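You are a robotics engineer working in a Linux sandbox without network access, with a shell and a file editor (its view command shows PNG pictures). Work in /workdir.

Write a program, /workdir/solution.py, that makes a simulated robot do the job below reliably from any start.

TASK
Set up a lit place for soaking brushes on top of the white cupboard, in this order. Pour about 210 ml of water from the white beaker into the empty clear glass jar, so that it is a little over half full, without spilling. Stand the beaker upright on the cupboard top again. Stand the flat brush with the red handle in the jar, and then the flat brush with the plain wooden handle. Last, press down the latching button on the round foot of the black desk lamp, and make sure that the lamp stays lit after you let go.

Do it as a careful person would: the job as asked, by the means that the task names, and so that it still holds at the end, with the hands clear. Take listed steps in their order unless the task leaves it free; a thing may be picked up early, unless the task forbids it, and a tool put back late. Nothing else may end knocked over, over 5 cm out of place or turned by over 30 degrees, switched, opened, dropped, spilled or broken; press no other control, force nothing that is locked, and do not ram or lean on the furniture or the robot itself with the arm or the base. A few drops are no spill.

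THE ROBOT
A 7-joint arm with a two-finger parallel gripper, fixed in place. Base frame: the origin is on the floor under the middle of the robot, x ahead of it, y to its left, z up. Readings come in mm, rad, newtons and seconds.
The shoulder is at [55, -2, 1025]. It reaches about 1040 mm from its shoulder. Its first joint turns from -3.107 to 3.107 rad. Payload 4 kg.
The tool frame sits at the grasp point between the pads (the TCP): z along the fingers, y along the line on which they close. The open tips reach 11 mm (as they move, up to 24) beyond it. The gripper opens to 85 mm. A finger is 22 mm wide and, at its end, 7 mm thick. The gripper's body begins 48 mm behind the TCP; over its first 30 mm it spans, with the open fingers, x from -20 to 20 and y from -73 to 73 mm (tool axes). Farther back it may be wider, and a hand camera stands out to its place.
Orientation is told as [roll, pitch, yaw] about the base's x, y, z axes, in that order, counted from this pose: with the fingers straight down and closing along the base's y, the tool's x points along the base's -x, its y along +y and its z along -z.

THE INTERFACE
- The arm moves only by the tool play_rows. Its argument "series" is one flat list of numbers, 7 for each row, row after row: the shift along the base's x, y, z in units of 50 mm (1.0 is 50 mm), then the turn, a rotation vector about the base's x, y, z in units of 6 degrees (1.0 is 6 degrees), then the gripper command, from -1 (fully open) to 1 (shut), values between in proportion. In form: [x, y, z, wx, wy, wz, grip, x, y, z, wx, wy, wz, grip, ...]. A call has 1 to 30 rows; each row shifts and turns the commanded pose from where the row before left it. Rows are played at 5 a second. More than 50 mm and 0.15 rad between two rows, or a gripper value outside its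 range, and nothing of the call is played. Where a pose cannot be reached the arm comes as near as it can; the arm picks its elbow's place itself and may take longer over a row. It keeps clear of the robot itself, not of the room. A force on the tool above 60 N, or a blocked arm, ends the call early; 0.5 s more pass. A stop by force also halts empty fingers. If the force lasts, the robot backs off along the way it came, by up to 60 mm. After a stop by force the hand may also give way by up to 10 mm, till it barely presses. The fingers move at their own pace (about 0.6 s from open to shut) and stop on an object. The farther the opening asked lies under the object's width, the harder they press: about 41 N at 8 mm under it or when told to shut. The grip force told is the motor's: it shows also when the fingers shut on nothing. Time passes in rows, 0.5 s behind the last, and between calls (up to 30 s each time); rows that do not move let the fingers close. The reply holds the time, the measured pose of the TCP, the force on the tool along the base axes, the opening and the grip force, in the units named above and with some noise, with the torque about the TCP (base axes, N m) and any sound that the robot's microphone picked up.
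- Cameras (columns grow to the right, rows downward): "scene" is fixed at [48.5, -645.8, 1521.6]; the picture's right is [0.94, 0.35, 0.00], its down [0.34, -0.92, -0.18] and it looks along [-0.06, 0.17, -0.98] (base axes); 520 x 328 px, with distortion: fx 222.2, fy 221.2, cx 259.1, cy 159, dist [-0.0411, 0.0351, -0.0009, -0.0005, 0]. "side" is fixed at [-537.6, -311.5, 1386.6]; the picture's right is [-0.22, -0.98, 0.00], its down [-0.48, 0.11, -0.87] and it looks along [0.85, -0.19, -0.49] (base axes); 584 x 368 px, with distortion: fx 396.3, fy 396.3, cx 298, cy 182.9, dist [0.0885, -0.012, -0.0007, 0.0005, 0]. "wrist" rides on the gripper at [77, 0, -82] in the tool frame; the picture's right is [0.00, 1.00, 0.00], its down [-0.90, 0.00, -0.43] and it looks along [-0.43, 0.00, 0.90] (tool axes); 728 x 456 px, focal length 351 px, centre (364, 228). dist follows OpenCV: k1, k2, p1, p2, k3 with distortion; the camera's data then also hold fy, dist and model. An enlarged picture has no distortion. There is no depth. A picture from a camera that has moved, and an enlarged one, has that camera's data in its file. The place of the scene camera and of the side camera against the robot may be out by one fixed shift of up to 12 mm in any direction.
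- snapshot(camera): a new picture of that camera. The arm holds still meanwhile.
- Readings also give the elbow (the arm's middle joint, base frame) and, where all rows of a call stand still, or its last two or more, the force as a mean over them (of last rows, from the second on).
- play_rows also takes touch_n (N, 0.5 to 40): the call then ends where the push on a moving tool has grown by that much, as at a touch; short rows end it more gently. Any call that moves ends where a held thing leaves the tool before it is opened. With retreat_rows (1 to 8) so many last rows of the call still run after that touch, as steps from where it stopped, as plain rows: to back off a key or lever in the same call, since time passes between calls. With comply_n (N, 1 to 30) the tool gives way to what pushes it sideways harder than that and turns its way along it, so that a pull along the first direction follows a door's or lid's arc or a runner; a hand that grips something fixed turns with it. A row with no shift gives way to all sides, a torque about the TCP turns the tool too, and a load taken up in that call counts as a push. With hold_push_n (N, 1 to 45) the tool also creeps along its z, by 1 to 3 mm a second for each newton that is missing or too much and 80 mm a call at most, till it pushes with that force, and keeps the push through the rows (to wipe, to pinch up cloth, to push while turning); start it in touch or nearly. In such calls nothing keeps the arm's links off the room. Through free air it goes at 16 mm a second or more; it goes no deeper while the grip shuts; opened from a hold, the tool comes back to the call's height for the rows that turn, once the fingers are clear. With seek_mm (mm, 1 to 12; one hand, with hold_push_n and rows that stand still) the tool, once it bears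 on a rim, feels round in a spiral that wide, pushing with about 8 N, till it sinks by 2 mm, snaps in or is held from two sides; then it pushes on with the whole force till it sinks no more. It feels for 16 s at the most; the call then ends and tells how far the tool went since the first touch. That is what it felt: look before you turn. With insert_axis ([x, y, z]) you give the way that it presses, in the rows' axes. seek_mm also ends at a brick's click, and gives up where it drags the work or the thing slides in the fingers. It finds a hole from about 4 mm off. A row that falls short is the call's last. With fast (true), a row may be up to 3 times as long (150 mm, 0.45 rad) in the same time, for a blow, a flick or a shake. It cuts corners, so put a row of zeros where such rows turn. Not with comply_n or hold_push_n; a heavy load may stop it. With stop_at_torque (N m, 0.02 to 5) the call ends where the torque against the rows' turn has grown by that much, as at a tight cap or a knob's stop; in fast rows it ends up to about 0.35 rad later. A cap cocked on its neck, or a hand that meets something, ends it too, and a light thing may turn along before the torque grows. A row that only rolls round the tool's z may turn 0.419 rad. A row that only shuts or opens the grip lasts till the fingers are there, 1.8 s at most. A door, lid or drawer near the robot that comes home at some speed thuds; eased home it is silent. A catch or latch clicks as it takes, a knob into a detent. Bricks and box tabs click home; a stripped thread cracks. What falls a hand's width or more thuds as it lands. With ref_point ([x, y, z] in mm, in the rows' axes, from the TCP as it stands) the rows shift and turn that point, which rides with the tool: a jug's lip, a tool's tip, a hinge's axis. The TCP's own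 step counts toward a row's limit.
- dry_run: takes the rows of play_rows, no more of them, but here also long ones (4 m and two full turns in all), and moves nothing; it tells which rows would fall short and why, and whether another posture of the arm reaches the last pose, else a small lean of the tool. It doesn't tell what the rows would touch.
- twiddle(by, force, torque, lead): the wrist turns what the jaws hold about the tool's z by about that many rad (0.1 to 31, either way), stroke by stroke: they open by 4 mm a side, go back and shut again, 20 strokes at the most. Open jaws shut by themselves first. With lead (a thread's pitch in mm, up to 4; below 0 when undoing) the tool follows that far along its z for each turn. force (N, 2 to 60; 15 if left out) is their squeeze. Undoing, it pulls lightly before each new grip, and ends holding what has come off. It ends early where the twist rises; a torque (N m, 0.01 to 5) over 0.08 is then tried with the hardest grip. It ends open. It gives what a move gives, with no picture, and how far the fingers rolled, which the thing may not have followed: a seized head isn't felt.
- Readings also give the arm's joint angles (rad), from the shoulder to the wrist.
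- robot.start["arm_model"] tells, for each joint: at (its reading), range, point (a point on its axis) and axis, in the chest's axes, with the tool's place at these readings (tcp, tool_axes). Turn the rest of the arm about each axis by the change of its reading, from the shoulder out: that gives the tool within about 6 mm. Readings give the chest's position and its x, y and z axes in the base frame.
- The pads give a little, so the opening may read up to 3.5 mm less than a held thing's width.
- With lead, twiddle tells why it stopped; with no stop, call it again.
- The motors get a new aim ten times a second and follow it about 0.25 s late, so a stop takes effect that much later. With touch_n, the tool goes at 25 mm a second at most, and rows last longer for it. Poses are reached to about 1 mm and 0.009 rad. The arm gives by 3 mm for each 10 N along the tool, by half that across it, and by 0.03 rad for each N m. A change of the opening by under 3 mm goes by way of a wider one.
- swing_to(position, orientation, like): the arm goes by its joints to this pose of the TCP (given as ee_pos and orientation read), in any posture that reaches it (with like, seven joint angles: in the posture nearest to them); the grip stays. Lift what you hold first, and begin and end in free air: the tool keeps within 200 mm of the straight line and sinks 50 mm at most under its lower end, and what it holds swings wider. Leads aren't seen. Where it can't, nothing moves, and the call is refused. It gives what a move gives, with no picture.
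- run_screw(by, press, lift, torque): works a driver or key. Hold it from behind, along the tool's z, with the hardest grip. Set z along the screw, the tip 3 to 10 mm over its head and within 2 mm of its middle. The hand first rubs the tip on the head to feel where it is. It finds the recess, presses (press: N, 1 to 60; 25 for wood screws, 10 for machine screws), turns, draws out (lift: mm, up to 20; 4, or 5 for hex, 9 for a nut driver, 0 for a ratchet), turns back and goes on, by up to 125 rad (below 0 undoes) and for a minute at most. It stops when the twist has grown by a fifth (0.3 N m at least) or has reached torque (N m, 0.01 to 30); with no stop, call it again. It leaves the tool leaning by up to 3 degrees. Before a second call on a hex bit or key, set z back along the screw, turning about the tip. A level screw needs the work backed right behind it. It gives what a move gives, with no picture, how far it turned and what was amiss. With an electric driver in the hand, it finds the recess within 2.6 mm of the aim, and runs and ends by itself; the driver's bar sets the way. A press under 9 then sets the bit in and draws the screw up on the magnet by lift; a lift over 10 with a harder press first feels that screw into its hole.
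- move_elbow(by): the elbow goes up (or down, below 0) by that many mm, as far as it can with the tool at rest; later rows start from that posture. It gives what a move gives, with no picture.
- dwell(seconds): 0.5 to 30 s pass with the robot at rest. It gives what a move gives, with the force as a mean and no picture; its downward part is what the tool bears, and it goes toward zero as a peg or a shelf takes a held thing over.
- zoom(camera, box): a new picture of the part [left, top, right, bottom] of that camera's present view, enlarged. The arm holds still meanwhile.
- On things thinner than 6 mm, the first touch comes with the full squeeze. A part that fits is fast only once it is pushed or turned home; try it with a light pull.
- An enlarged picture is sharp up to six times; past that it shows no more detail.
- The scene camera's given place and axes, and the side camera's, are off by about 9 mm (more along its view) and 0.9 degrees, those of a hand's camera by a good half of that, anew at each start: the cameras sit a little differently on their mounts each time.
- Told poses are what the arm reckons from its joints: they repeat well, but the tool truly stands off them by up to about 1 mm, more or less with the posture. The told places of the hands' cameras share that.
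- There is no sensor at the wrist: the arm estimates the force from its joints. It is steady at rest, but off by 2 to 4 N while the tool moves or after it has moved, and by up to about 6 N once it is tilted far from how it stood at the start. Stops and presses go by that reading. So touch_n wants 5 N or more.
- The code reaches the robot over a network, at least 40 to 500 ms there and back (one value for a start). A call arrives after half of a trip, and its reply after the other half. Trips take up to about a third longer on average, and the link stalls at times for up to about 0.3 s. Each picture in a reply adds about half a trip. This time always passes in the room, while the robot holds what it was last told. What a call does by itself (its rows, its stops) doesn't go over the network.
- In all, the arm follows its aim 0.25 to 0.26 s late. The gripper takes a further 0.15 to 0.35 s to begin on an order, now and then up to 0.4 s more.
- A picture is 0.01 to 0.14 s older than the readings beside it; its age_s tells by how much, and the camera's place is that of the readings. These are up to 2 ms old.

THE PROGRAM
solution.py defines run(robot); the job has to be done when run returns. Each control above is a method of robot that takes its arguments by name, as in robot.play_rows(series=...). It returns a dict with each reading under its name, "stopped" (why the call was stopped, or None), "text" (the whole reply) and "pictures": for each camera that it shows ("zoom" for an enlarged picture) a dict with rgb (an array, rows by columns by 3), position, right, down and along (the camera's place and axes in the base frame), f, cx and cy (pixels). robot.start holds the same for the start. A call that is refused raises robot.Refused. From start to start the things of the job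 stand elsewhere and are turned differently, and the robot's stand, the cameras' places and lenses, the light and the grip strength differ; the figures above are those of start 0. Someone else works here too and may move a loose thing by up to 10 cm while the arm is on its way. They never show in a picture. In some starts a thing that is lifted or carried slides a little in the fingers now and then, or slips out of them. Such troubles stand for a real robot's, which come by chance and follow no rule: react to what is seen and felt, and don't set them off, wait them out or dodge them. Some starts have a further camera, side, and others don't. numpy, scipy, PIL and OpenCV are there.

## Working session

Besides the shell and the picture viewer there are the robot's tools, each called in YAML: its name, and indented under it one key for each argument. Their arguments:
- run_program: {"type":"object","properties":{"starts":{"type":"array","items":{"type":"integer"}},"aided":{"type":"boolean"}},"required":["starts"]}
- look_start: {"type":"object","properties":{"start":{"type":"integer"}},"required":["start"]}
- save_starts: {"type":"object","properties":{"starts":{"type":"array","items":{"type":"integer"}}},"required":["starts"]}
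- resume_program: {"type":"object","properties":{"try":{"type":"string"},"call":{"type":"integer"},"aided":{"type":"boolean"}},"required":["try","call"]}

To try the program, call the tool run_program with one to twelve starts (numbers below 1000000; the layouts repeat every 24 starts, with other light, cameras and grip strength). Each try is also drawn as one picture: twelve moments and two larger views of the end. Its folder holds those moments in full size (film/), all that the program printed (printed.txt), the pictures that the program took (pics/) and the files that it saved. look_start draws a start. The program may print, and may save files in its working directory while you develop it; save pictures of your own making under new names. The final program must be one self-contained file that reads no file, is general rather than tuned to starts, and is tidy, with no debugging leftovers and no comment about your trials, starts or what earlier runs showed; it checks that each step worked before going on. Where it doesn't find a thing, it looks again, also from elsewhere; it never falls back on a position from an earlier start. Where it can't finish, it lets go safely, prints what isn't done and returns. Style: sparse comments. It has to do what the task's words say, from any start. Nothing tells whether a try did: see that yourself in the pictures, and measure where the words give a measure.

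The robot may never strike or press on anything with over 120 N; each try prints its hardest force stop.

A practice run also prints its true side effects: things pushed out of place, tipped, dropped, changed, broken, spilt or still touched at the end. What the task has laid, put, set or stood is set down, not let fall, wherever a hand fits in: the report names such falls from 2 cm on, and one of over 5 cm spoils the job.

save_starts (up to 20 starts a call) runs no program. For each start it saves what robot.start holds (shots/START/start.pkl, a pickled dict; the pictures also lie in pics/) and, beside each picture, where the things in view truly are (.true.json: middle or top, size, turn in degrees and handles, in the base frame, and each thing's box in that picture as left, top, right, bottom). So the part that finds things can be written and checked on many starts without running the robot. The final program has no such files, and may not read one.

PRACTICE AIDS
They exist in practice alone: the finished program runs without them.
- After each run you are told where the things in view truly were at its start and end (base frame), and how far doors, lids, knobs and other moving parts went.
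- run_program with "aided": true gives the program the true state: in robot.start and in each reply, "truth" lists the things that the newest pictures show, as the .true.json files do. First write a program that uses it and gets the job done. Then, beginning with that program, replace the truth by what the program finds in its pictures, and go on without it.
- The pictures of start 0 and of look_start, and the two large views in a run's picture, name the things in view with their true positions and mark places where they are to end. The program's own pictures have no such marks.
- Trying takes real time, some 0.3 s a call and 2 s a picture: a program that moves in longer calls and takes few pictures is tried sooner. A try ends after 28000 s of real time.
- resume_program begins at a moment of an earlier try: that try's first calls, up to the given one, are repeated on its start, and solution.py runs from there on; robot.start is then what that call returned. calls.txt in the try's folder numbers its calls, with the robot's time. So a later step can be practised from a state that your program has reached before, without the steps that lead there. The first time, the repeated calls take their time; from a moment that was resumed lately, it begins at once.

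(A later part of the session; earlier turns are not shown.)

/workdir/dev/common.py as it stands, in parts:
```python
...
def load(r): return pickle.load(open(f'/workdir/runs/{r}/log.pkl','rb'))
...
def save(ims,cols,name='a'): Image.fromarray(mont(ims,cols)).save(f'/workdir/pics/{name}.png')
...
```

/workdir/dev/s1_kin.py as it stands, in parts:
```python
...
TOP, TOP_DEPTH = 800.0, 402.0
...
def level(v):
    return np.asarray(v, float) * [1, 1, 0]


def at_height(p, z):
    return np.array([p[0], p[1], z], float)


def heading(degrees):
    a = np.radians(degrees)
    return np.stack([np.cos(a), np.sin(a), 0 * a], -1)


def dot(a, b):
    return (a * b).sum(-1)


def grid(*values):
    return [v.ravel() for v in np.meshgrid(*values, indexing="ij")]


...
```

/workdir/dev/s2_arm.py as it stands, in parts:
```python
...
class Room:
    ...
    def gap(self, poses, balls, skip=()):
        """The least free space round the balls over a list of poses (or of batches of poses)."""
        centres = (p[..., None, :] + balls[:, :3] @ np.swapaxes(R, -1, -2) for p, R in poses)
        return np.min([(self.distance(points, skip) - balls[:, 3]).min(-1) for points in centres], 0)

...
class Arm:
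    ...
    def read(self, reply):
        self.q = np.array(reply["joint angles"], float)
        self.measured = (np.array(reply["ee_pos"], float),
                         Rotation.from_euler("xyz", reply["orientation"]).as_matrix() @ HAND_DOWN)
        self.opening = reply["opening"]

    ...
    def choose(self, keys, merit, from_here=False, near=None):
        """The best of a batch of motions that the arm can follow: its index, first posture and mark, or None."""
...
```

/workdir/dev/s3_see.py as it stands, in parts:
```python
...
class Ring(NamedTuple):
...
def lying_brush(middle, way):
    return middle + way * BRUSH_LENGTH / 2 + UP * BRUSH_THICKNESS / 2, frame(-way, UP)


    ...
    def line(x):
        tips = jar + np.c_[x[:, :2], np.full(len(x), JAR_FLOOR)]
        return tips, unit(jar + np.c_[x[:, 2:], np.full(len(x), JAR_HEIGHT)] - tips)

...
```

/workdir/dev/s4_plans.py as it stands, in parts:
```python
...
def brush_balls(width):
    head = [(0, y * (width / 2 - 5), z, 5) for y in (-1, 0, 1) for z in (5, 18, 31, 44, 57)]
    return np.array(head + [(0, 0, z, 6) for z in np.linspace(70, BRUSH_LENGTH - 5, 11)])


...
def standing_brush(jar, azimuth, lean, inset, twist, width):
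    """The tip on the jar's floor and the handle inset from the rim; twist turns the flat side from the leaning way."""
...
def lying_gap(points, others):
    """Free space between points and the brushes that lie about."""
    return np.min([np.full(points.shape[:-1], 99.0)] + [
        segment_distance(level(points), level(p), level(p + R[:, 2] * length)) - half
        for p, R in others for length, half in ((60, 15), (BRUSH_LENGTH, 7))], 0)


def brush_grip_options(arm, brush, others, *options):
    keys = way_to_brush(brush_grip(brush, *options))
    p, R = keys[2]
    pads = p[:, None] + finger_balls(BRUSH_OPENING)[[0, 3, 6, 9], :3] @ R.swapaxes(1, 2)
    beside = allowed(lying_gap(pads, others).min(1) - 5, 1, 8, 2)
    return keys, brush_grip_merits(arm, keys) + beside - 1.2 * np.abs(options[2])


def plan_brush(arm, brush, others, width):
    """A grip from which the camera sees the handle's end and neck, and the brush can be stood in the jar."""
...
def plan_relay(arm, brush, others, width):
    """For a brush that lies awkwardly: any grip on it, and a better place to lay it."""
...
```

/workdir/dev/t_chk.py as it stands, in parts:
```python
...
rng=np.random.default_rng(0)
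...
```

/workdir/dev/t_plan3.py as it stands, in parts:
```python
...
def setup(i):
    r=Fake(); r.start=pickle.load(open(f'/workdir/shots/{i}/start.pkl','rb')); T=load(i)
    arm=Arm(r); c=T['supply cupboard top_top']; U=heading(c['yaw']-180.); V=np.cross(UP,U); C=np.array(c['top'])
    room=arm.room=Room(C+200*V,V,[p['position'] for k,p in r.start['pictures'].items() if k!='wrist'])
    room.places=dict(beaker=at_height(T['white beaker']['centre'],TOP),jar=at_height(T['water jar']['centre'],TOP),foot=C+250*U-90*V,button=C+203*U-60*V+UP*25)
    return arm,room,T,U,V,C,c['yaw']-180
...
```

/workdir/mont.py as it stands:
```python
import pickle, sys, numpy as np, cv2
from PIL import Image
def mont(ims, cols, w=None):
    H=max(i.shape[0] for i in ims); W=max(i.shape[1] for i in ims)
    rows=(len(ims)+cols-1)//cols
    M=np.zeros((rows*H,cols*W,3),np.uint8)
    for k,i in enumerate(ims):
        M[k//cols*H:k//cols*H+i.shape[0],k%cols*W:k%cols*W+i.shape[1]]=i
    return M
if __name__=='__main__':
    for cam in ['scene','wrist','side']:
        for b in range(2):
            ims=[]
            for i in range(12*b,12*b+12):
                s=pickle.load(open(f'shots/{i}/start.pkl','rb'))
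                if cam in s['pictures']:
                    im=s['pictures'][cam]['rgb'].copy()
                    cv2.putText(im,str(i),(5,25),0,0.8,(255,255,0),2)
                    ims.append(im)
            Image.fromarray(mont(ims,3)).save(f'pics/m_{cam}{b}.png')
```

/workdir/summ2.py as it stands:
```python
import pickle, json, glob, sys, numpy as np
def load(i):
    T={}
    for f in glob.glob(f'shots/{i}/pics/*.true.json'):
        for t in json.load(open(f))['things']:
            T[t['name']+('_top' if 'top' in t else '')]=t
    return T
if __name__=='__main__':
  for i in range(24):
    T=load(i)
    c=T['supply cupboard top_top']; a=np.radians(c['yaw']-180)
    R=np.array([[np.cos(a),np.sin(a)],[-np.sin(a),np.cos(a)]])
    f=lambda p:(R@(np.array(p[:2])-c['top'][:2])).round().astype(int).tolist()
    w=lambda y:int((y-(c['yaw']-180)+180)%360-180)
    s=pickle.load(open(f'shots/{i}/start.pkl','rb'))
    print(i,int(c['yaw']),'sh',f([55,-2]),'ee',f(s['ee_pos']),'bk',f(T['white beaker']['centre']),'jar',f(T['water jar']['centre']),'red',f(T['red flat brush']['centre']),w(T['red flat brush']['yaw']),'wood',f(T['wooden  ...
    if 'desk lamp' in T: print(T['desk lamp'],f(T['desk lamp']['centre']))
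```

View /workdir/pics/a.png

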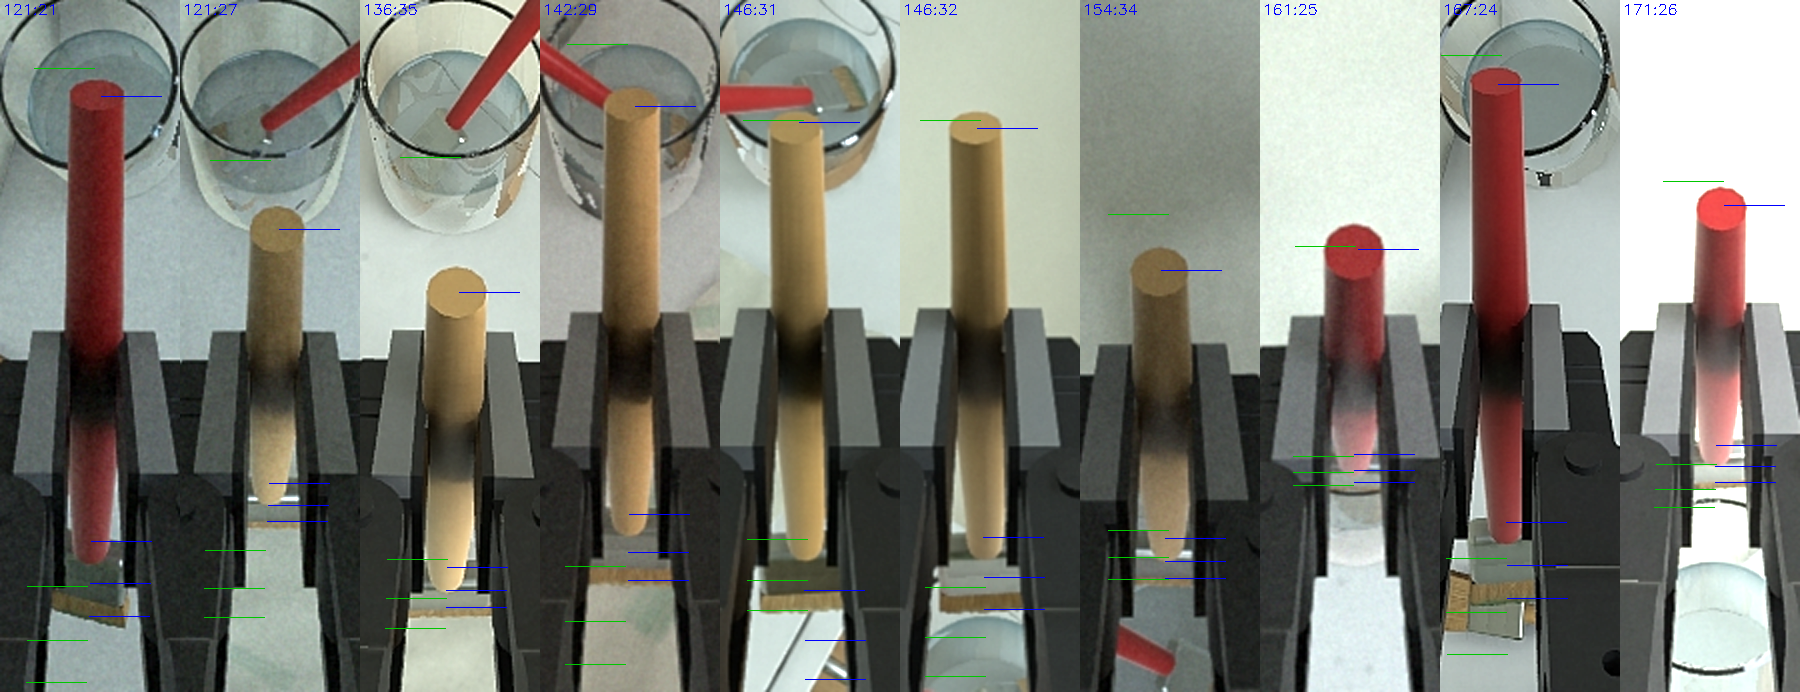

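```bash
cd /workdir/dev; cat t_plan5.py | head -60; ls /workdir/shots/200/pics
```

```text
import sys
exec(open('/workdir/dev/t_plan3.py').read().split("if __name__")[0])
for lean, depth in ((0,38),(10,36),(15,32)):
  print('lean', lean)
  for i in range(24):
    arm,room,T,U,V,C,y0=setup(i)
    uv=lambda p:(int((p-C)@U),int((p-C)@V))
    arm.q=np.array([-1.2,.2,0,1.7,0,1.,0])
    az, off, side = grid(np.arange(0,360,2.5)+y0, (0,4,8,12), (-1,1))
    mouth = room.places["jar"] + UP * JAR_HEIGHT + room.out * off[:, None]; way = heading(az)
    g, b = beaker_grip(room.places["beaker"], az+180, side, lean+0*az); held = relative(shifted(g,-UP*(depth-12)), b)
    beakers = [over_jar(mouth, way, 8, 30., 20), over_jar(mouth, way, 8, 43.)] + [over_jar(mouth, way, 0, tilt) for tilt in (60.0, 76.0)]
    tools = [holding(b, held) for b in beakers]
    hg = room.gap(tools, hand_balls(5), ("beaker",)); bg = room.gap(beakers, beaker_balls(), ("beaker", "jar"))
    merit = allowed(hg, 5, 25, 1.5) + in_reach(arm, tools) + allowed(bg, 3, 10, 3) - 1.6*off
    f = arm.choose(tools, merit)
    k = merit.argmax()
    print(i, 'jar', uv(room.places['jar']), 'best geo %.0f way %.0f' % (merit[k], (az[k]-y0+180)%360-180), 'n', np.isfinite(merit).sum(), f and ('way %d side %d off %d hg %.0f bg %.0f mark %.0f' % ((az[f[0]]-y0+180)%360-180, side[f[0]], off[f[0]], hg[f[0]], bg[f[0]], f[2]), f[1]), flush=True)
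000_scene.json
000_scene.png
000_scene.true.json
000_side.json
000_side.png
000_side.true.json
000_wrist.json
000_wrist.png
000_wrist.true.json
```

```bash
cd /workdir/dev; sed -n '1,/if __name__/p' t_plan3.py; cat t_plan4.py | head -40
```

```text
import sys,pickle,time
sys.path.insert(0,'/workdir')
exec(''.join(open('/workdir/dev/'+f).read() for f in ('s1_kin.py','s2_arm.py','s3_see.py','s4_plans.py')))
import os; os.chdir('/workdir')
from summ2 import load
class Fake:
    class Refused(Exception): pass
def setup(i):
    r=Fake(); r.start=pickle.load(open(f'/workdir/shots/{i}/start.pkl','rb')); T=load(i)
    arm=Arm(r); c=T['supply cupboard top_top']; U=heading(c['yaw']-180.); V=np.cross(UP,U); C=np.array(c['top'])
    room=arm.room=Room(C+200*V,V,[p['position'] for k,p in r.start['pictures'].items() if k!='wrist'])
    room.places=dict(beaker=at_height(T['white beaker']['centre'],TOP),jar=at_height(T['water jar']['centre'],TOP),foot=C+250*U-90*V,button=C+203*U-60*V+UP*25)
    return arm,room,T,U,V,C,c['yaw']-180
np.set_printoptions(precision=2,suppress=True,linewidth=200)
if __name__=='__main__':
import sys
src = open('/workdir/dev/t_plan3.py').read().split("if __name__")[0]
exec(src)
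for lean in map(float, sys.argv[1:]):
  def plan(arm):
    room = arm.room
    mouth, pour_azimuth, side, ln = pour_options(room, (-1, 1), (lean,))
    def bg(az, side, ln):
        g, b = beaker_grip(room.places["beaker"], az, side, ln); return shifted(g, -UP * (26 if lean < 20 else 0)), b
    held = relative(*bg(pour_azimuth + 180, side, ln))
    pour_keys, pour_merit = pour_merits(arm, mouth, heading(pour_azimuth), side, held)
    best_offset = pour_merit.reshape(36, 4, 2).max(1, keepdims=True).repeat(4, 1).ravel()
    index, swing = grid(np.flatnonzero(np.isfinite(pour_merit) & (pour_merit == best_offset)), (0, -30, 30, -60, 60, -100, 100))
    options = pour_azimuth[index] + 180 + swing, side[index], ln[index]
    keys = way_to_beaker(bg(*options)[0])
    merit = (pour_merit[index] + allowed(room.gap(keys, whole_hand(PINCH_OPENING), ("beaker",)), 5, 25, 1.5)
             + in_reach(arm, keys) - 0.04 * np.abs(swing))
    found = arm.choose(keys + picked(pour_keys, index), merit)
    return found and (pour_azimuth[index][found[0]], swing[found[0]], side[index][found[0]], norm(level(mouth[index][found[0]]-room.places['jar'])), merit[found[0]], found[2], found[1])
  print('lean', lean)
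  for i in range(24):
    arm,room,T,U,V,C,y0=setup(i)
    uv=lambda p:(int((p-C)@U),int((p-C)@V))
    arm.q=np.array([-1.2,.2,0,1.7,0,1.,0])
    f = plan(arm)
    print(i, 'bk', uv(room.places['beaker']), 'jar', uv(room.places['jar']), 'sh', uv(arm.kinematics.shoulder), f and ('way %d swing %d side %d off %d merit %.0f mark %.0f' % (((f[0]-y0+180)%360-180,)+f[1:6]), f[6]), flush=True)
```

```bash
cd /workdir/dev; cat > t_land.py <<'E'
import sys
exec(open('/workdir/dev/t_plan3.py').read().split("if __name__")[0])
def cases(kind,layouts,n):
    for i in layouts:
        arm,room,T,U,V,C,y0=setup(i); room.places.pop('button'); arm.q=np.array([-1.2,.2,0,1.7,0,1.,0]); rng=np.random.default_rng(i)
        B={k:T[m] for k,m in(('red','red flat brush'),('wood','wooden paste brush'))}; done=0
        while done<n:
            name=('red','wood')[done%2]; c=at_height(B[name]['centre'],TOP); yaw=B[name]['yaw']
            if kind=='A': c=c+heading(rng.uniform(0,360))*rng.uniform(50,100); yaw+=rng.uniform(-20,20)
            elif kind=='B': c=room.places['jar']+heading(rng.uniform(0,360))*rng.uniform(40,170); yaw=rng.uniform(0,360)
            else: c=c+(room.places['jar']-c)*rng.uniform(0,.8)+level(rng.normal(0,50,3)); yaw=rng.uniform(0,360)
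            b=lying_brush(c,heading(yaw)); w={'red':24.,'wood':30.}[name]
            others=[lying_brush(at_height(B['wood']['centre'],TOP),heading(B['wood']['yaw']))] if name=='red' else []
            pts=b[0]+brush_balls(w)[:,:3]@b[1].T
            if room.gap([b],brush_balls(w),('top',))<0 or lying_gap(pts,others).min()<5 or dot(room.front-c,room.out)<25 or dot(c-C,U)<-420: continue
            done+=1; room.standing=[]
            if name=='wood':
                g=standing_brush(room.places['jar'],np.array(y0+rng.choice([0,45,90,135,180.])),np.array(28.),9,np.array(0.),24.); room.standing=[(g[0],g[0]+g[1][:,2]*200)]
            yield i,arm,room,b,others,w,C,U,V,y0
if __name__=='__main__':
    kind=sys.argv[1]; res=[]; bad=[]
    for i,arm,room,b,others,w,C,U,V,y0 in cases(kind,range(24),int(sys.argv[2])):
        t=time.time(); r='direct' if plan_brush(arm,b,others,w) else 'relay' if plan_relay(arm,b,others,w) else 'none'; res.append(r)
        if r=='none': bad.append((i,b,others,w,room.standing))
    print(kind,{k:res.count(k) for k in set(res)}); pickle.dump(bad,open(f'/workdir/dev/bad{kind}.pkl','wb'))
E
export OMP_NUM_THREADS=1; time ( (python3 t_land.py A 6; python3 t_land.py C 6) & python3 t_land.py B 6; wait)
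```

```text
A {'direct': 92, 'none': 9, 'relay': 43}
B {'none': 27, 'direct': 66, 'relay': 51}
C {'direct': 89, 'relay': 47, 'none': 8}
real	2m4.632s
user	3m27.534s
sys	0m1.949s
```

```bash
cd /workdir/dev; cat > t_bad.py <<'E'
import sys
exec(open('/workdir/dev/t_plan3.py').read().split("if __name__")[0])
from mont import mont
from PIL import Image
ims=[]
for kind in sys.argv[1]:
  for k,(i,b,others,w,standing) in enumerate(pickle.load(open(f'/workdir/dev/bad{kind}.pkl','rb'))):
    arm,room,T,U,V,C,y0=setup(i); room.places.pop('button'); room.standing=standing; arm.q=np.array([-1.2,.2,0,1.7,0,1.,0])
    im=np.full((220,360,3),255,np.uint8); px=lambda p:(int(190+(p-C)@U*.4),int(90+(p-C)@V*.4))
    cv2.line(im,px(C-450*U-200*V),px(C+400*U-200*V),(0,0,0),2); cv2.line(im,px(C-450*U+200*V),px(C+400*U+200*V),(150,150,150),1)
    for n,r in(('beaker',47),('jar',39),('foot',85)): cv2.circle(im,px(room.places[n]),int(r*.4),(0,0,200) if n=='jar' else(0,0,0),1)
    for q,c in[(b,(255,0,0))]+[(o,(200,150,0)) for o in others]:
        cv2.line(im,px(q[0]),px(q[0]+q[1][:,2]*200),c,3); cv2.line(im,px(q[0]+q[1][:,2]*10),px(q[0]+q[1][:,2]*50),c,9)
    for a,e in standing: cv2.line(im,px(a),px(e),(200,0,200),2)
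    s=px(arm.kinematics.shoulder); cv2.circle(im,(s[0],min(s[1],215)),4,(0,150,0),-1)
    options = grid((85, 75, 100, 120, 140), (0, -15, 15, -30, 30, -45), (0, -8, 8), (1, -1))
    keys, merit = brush_grip_options(arm, b, others, *options); f=arm.choose(keys[:4],merit)
    cv2.putText(im,f'{kind}{k} L{i} n{np.isfinite(merit).sum()} ik{bool(f)}',(4,205),0,.5,(0,0,0),1); ims.append(im)
Image.fromarray(mont(ims,5)).save('/workdir/pics/a.png')
E
python3 t_bad.py ACB
```

```text
(no output)
```

View /workdir/pics/a.png

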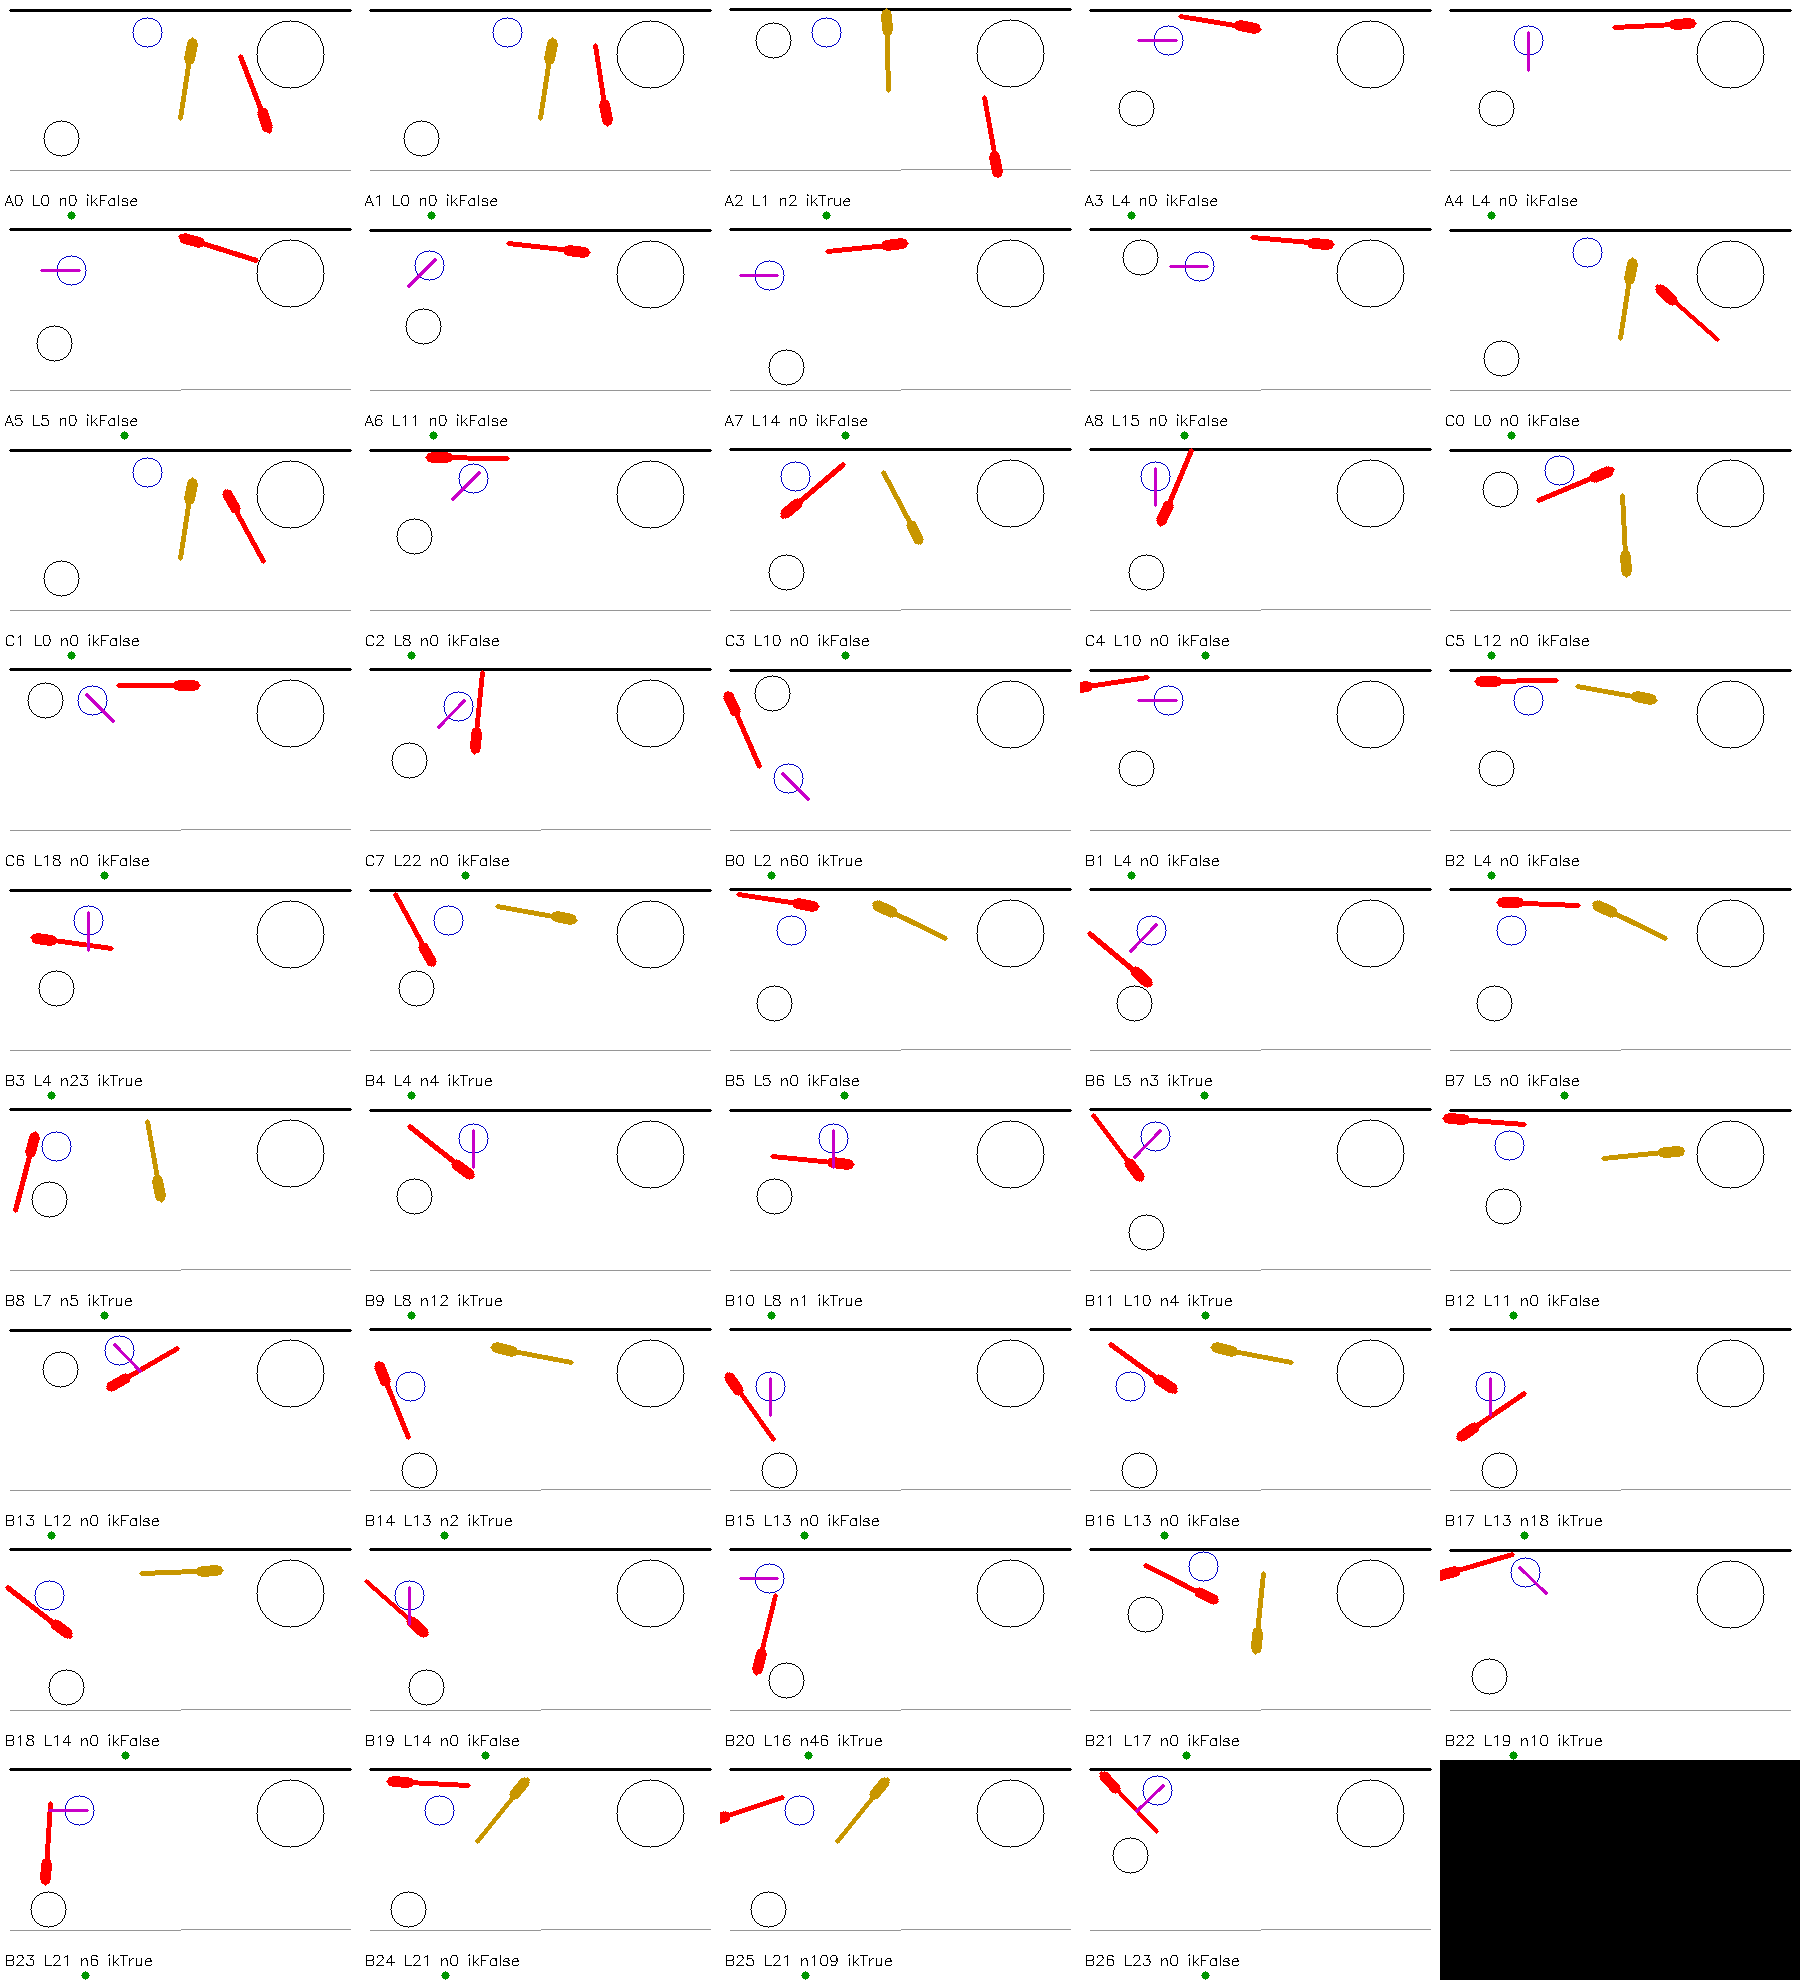

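```bash
cd /workdir/runs; for r in 0{18,19,26,32,33}_*; do grep -h -E "moved|slipped|missed|met some" $r/printed.txt | sort | uniq -c | sed "s/^/$r /"; done | cut -c1-110; grep -h "TRUTH" 0{18,19}_*/out.txt | awk '{print}' | grep -E "805.0\] -> \[.*80[56].0\]|860.0\] -> \[.*860.0\]|847.0\] ->" | cut -c1-130 | head -30
```

```text
018_start122       1 Trying again: the fingers have missed the red brush.
019_start125       1 Trying again: the red brush has been moved.
019_start133       1 Trying again: the wooden brush has been moved.
019_start136       1 Trying again: the fingers have missed the wooden brush.
019_start136       1 Trying again: the wooden brush has met something in the jar.
026_start138       1 The beaker has slipped out of the fingers.
026_start142       1 The red brush has slipped out of the fingers.
032_start150       1 Trying again: the fingers have missed the red brush.
032_start151       1 The wooden brush has slipped out of the fingers.
032_start154       1 Trying again: the red brush has been moved.
032_start157       1 Trying again: the red brush has been moved.
033_start161       1 Trying again: the red brush has been moved.
033_start161       1 Trying again: the red brush has met something in the jar.
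033_start163       2 The wooden brush has slipped out of the fingers.
033_start167       1 Trying again: the red brush has been moved.
033_start170       1 The red brush has slipped out of the fingers.
033_start170       1 Trying again: the red brush has been moved.
033_start171       1 Trying again: the red brush has been moved.
033_start172       1 Trying again: the red brush has been moved.
  140    TRUTH red flat brush [504.0, -543.0, 805.0] -> [471.0, -516.0, 805.0] -80.0 4
  154    TRUTH red flat brush [471.0, -516.0, 805.0] -> [485.0, -535.0, 805.0] -78.0 1
  173    TRUTH red flat brush [485.0, -535.0, 805.0] -> [516.0, -578.0, 805.0] -74.0 3
  271    TRUTH wooden paste brush [273.0, -590.0, 805.0] -> [271.0, -596.0, 805.0] -20.0 0
  135    TRUTH red flat brush [471.0, -467.0, 805.0] -> [445.0, -437.0, 805.0] 60.0 4
  219    TRUTH wooden paste brush [366.0, -640.0, 805.0] -> [327.0, -558.0, 806.0] -40.0 1
  179    TRUTH red flat brush [608.0, -85.0, 805.0] -> [558.0, -273.0, 806.0] -6.0 180
  130    TRUTH red flat brush [590.0, -141.0, 805.0] -> [527.0, -77.0, 805.0] 81.0 4
  158    TRUTH red flat brush [429.0, -552.0, 805.0] -> [413.0, -538.0, 805.0] -40.0 3
  199    TRUTH wooden paste brush [613.0, -290.0, 805.0] -> [579.0, -280.0, 806.0] 54.0 2
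  162    TRUTH red flat brush [654.0, -180.0, 805.0] -> [635.0, -182.0, 805.0] 80.0 4
  170    TRUTH red flat brush [635.0, -182.0, 805.0] -> [681.0, -110.0, 805.0] 75.0 3
  218    TRUTH wooden paste brush [621.0, -262.0, 805.0] -> [512.0, -220.0, 806.0] -158.0 1
  160    TRUTH red flat brush [567.0, -106.0, 805.0] -> [469.0, -92.0, 805.0] 20.0 4
  246    TRUTH wooden paste brush [519.0, -265.0, 805.0] -> [527.0, -261.0, 805.0] 60.0 3
  161    TRUTH red flat brush [488.0, -472.0, 805.0] -> [495.0, -436.0, 805.0] -80.0 4
  271    TRUTH wooden paste brush [387.0, -485.0, 805.0] -> [375.0, -477.0, 806.0] -1.0 2
  193    TRUTH wooden paste brush [595.0, -233.0, 805.0] -> [550.0, -273.0, 805.0] -127.0 3
  233    TRUTH wooden paste brush [549.0, -274.0, 805.0] -> [556.0, -254.0, 805.0] -120.0 0
  236    TRUTH wooden paste brush [615.0, -278.0, 805.0] -> [608.0, -235.0, 805.0] 20.0 2
  212    TRUTH wooden paste brush [553.0, -350.0, 805.0] -> [602.0, -277.0, 805.0] -180.0 3
  252    TRUTH wooden paste brush [602.0, -277.0, 805.0] -> [571.0, -271.0, 805.0] -120.0 2
  287    TRUTH wooden paste brush [571.0, -271.0, 805.0] -> [611.0, -241.0, 805.0] -124.0 3
  189    TRUTH wooden paste brush [612.0, -294.0, 805.0] -> [605.0, -269.0, 806.0] 61.0 1
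```

```bash
cd /workdir/runs; for r in 033_start163 033_start170 032_start151 026_start142; do echo $r; grep -E "spot (red|wood) True|left the tool|> lay|> insert|> pick" $r/out.txt | cut -c1-110 | tail -n +3; done
```

```text
033_start163
  116    spot red True [ 426.69 -532.98  805.  ] 
  116   spot wood True [ 322.41 -580.46  805.  ] 
  116   > pick red (120,0,0,1) [-0.98  0.98  0.    0.56 -0.    1.6  -0.45]
  131   > lay ([ 538.74 -411.13  805.  ],R)
  146    spot red True [ 460.83 -475.09  805.  ] 
  146   spot wood True [ 322.23 -580.98  805.  ] 
  146   > pick red (150,20,0,1) [-1.17  0.93  0.    0.75 -0.33  1.57 -1.26]
  165  > insert red
  190    spot wood True [ 322.46 -581.37  805.  ] 
  190   > pick wood (150,20,0,1) [-0.9   0.57  0.    1.43  0.35  0.96  1.99]
  214   play_rows call 108 at [ 341.3 -519.5  933.9] F [-0.4, -2.5, 0.7] op 0.0 stopped in row 8: the held thi
  222    spot wood True [ 325.62 -569.67  805.  ] 
  222   > pick wood (150,20,0,1) [-0.88  0.56  0.    1.45  0.36  0.96  1.95]
  242  > insert wood
  250    play_rows call 125 at [ 251.7 -574.4 1100.8] F [0.8, -4.1, -0.1] op 0.0 stopped in row 15: the held t
  259    spot wood True [ 320.98 -590.17  805.  ] 
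  259   > pick wood (140,12,8,1) [-0.95  0.82  0.    0.92  0.25  1.34  1.18]
  276  > insert wood
033_start170
  119    spot red True [ 503.97 -543.42  805.  ] 
  119   spot wood True [ 272.85 -589.06  805.  ] 
  119   > pick red (85,0,8,-1) [-0.96  1.02  0.    0.49 -0.1   1.54 -0.75]
  131    spot red True [ 485.8  -452.45  805.  ] 
  134    spot red True [ 485.99 -451.44  805.  ] 
  134   > pick red (150,30,8,1) [-0.43  0.53  0.    1.63  0.66  0.85  1.34]
  154   play_rows call 77 at [ 497.4 -384.5  864.3] F [0.9, -1.2, 0.7] op 0.0 stopped in row 2: the held thing
  162    spot red True [ 490.02 -448.31  805.  ] 
  162   spot wood True [ 273.02 -588.87  805.  ] 
  162   > pick red (150,30,8,1) [-0.42  0.53  0.    1.62  0.66  0.85  1.33]
  182  > insert red
  212    spot wood True [ 273.01 -589.57  805.  ] 
  212   > pick wood (85,0,0,1) [-1.22  0.8   0.    0.93 -0.    1.41 -0.44]
  227   > lay ([ 372.45 -556.8   805.  ],R)
  242    spot wood True [ 273.85 -557.54  805.  ] 
  242   > pick wood (150,20,0,1) [-1.53  0.68  0.    1.25 -0.37  1.23 -1.49]
  259  > insert wood
032_start151
  166    spot red True [ 589.63 -140.37  805.  ] 
  166   spot wood True [ 481.94 -253.6   805.  ] 
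  166   > pick red (100,0,0,1) [-0.26  0.63  0.    1.26  0.    1.25 -0.62]
  181   > lay ([543.75  20.53 805.  ],R)
  195    spot red True [527.91 -77.4  805.  ] 
  195   > pick red (150,20,0,1) [-0.55  0.57  0.    1.45 -0.34  1.27 -1.07]
  212  > insert red
  240    spot wood True [ 481.97 -252.97  805.  ] 
  240   > pick wood (85,0,0,1) [-0.53  0.48  0.    1.53  0.    1.13 -0.42]
  256   > lay ([ 546.52 -183.41  805.  ],R)
  271    spot wood True [ 470.47 -247.62  805.  ] 
  271   > pick wood (150,20,0,1) [-0.95  0.45  0.    1.65 -0.39  1.1  -1.3 ]
  289  > insert wood
  317   swing_to call 159 at [ 406.9 -362.8 1155.9] F [-0.4, 1.1, -0.3] op 0.0 the held thing left the tool; t
  341    spot wood True [ 271.83 -218.42  805.  ] 
  343    spot wood True [ 271.15 -217.76  805.  ] 
  343   > pick wood (85,-15,0,-1) [-0.76  0.37  0.    1.74  0.03  1.29  0.11]
  358   > lay ([ 365.88 -185.32  805.  ],R)
  372    spot wood True [ 269.58 -219.17  805.  ] 
  372   > pick wood (140,20,0,1) [-1.42  0.11  0.    2.15 -0.4   1.01 -1.1 ]
  392  > insert wood
026_start142
  122    spot red True [472.09 -31.64 805.  ] 
  122   > pick red (150,20,-8,1) [-0.16  0.79  0.    1.03 -0.09  1.69  0.14]
  142   play_rows call 67 at [537.3 -39.9 944.1] F [-0.9, 1.6, 0.2] op 0.0 stopped in row 8: the held thing le
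  150    spot red True [490.66 -32.38 805.  ] 
  150   > pick red (140,12,-8,1) [-0.18  0.67  0.    1.23 -0.12  1.47  0.13]
  170  > insert red
  204    spot wood True [ 576.64 -224.1   805.  ] 
  204   > pick wood (140,12,0,1) [-0.2   0.72  0.    1.12  0.21  1.36  1.28]
  223  > insert wood
```

```bash
cd /workdir/dev; ls -la; cat build.sh; wc -l s*_*.py
```

```text
total 402692
drwxr-xr-x 3 agent agent      4096 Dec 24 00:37 .
drwxr-xr-x 7 agent agent      4096 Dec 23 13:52 ..
-rw-r--r-- 1 agent agent     11166 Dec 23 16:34 aid.py
-rw-r--r-- 1 agent agent      2873 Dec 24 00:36 badA.pkl
-rw-r--r-- 1 agent agent      8525 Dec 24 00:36 badB.pkl
-rw-r--r-- 1 agent agent      2634 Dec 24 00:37 badC.pkl
drwxr-xr-x 2 agent agent      4096 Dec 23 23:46 bak1
-rw-r--r-- 1 agent agent      2923 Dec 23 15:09 base.py
-rw-r--r-- 1 agent agent 205452122 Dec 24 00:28 bh.pkl
-rwxr-xr-x 1 agent agent       252 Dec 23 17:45 build.sh
-rw-r--r-- 1 agent agent      1219 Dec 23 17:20 common.py
-rw-r--r-- 1 agent agent       548 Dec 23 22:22 ends.py
-rw-r--r-- 1 agent agent 206456508 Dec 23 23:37 held.pkl
-rw-r--r-- 1 agent agent      1005 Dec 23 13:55 kin0.py
-rw-r--r-- 1 agent agent       882 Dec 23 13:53 m1.py
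-rw-r--r-- 1 agent agent      1011 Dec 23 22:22 margins.py
-rw-r--r-- 1 agent agent       514 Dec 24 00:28 mk_bh.py
-rw-r--r-- 1 agent agent       861 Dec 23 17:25 mounts.pkl
-rw-r--r-- 1 agent agent       608 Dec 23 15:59 ortho.py
-rw-r--r-- 1 agent agent       880 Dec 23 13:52 p1.py
-rw-r--r-- 1 agent agent      2233 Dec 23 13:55 p2.py
-rw-r--r-- 1 agent agent      1232 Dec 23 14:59 p3.py
-rw-r--r-- 1 agent agent      1946 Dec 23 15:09 p4.py
-rw-r--r-- 1 agent agent      1751 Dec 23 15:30 p5.py
-rw-r--r-- 1 agent agent      1350 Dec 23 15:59 pourtest.py
-rw-r--r-- 1 agent agent       724 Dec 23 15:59 pv.py
-rw-r--r-- 1 agent agent      6979 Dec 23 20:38 s1_kin.py
-rw-r--r-- 1 agent agent     11994 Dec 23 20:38 s2_arm.py
-rw-r--r-- 1 agent agent     23343 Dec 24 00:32 s3_see.py
-rw-r--r-- 1 agent agent     14497 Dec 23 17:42 s4_plans.old
-rw-r--r-- 1 agent agent     16723 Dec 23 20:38 s4_plans.py
-rw-r--r-- 1 agent agent     25441 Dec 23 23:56 s5_job.py
-rw-r--r-- 1 agent agent       516 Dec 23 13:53 show.py
-rw-r--r-- 1 agent agent      1433 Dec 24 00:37 t_bad.py
-rw-r--r-- 1 agent agent       964 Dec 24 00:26 t_bh.py
-rw-r--r-- 1 agent agent       414 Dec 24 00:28 t_bh2.py
-rw-r--r-- 1 agent agent      2026 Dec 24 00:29 t_bh3.py
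-rw-r--r-- 1 agent agent      1158 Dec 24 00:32 t_bh4.py
-rw-r--r-- 1 agent agent       930 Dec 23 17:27 t_brush.py
-rw-r--r-- 1 agent agent       889 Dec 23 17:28 t_brush2.py
-rw-r--r-- 1 agent agent      1509 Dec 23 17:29 t_brush3.py
-rw-r--r-- 1 agent agent      1135 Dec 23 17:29 t_brush4.py
-rw-r--r-- 1 agent agent      1034 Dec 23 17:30 t_btn.py
-rw-r--r-- 1 agent agent      3775 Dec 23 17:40 t_chk.py
-rw-r--r-- 1 agent agent       750 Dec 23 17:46 t_front.py
-rw-r--r-- 1 agent agent       851 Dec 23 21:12 t_front2.py
-rw-r--r-- 1 agent agent       947 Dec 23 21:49 t_front3.py
-rw-r--r-- 1 agent agent      1175 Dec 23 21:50 t_front4.py
-rw-r--r-- 1 agent agent       393 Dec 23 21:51 t_front5.py
-rw-r--r-- 1 agent agent       358 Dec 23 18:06 t_gap.py
-rw-r--r-- 1 agent agent       888 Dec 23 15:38 t_hand.py
-rw-r--r-- 1 agent agent      1689 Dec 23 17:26 t_held.py
-rw-r--r-- 1 agent agent      1051 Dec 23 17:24 t_held2.py
-rw-r--r-- 1 agent agent      1083 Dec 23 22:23 t_held3.py
-rw-r--r-- 1 agent agent       636 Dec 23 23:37 t_held4.py
-rw-r--r-- 1 agent agent      1861 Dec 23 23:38 t_held5.py
-rw-r--r-- 1 agent agent       547 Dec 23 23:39 t_held6.py
-rw-r--r-- 1 agent agent      1553 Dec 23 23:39 t_held7.py
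-rw-r--r-- 1 agent agent      1931 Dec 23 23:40 t_held8.py
-rw-r--r-- 1 agent agent       901 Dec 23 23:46 t_held9.py
-rw-r--r-- 1 agent agent       476 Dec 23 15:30 t_ik.py
-rw-r--r-- 1 agent agent       895 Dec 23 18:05 t_inhand.py
-rw-r--r-- 1 agent agent       713 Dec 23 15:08 t_kin.py
-rw-r--r-- 1 agent agent      1944 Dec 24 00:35 t_land.py
-rw-r--r-- 1 agent agent       547 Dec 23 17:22 t_mask.py
-rw-r--r-- 1 agent agent       933 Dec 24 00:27 t_mem.py
-rw-r--r-- 1 agent agent      1498 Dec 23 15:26 t_ortho.py
-rw-r--r-- 1 agent agent       667 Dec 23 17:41 t_over.py
-rw-r--r-- 1 agent agent      2287 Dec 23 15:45 t_plan.py
-rw-r--r-- 1 agent agent      1397 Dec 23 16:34 t_plan2.py
-rw-r--r-- 1 agent agent      2326 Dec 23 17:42 t_plan3.py
-rw-r--r-- 1 agent agent      1685 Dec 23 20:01 t_plan4.py
-rw-r--r-- 1 agent agent      1312 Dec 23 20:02 t_plan5.py
-rw-r--r-- 1 agent agent      1393 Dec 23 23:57 t_rad.py
-rw-r--r-- 1 agent agent       524 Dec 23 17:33 t_ready.py
-rw-r--r-- 1 agent agent      1340 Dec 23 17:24 t_ring.py
-rw-r--r-- 1 agent agent       305 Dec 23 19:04 t_show.py
-rw-r--r-- 1 agent agent      1603 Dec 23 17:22 t_water.py
-rw-r--r-- 1 agent agent      4283 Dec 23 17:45 trace.py
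-rw-r--r-- 1 agent agent       268 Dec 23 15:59 var.py
-rw-r--r-- 1 agent agent       247 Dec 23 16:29 variant.json
-rw-r--r-- 1 agent agent       831 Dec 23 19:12 x_lift.py
-rw-r--r-- 1 agent agent      2073 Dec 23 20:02 x_slip.py
#!/bin/bash
cd /workdir/dev
cat s1_kin.py s2_arm.py s3_see.py s4_plans.py s5_job.py $1 > ../solution.py
python3 -m pyflakes ../solution.py 2>/dev/null | head; python3 -c "import ast;ast.parse(open('/workdir/solution.py').read())"; wc -l ../solution.py
  190 s1_kin.py
  231 s2_arm.py
  440 s3_see.py
  324 s4_plans.py
  570 s5_job.py
 1755 total
```

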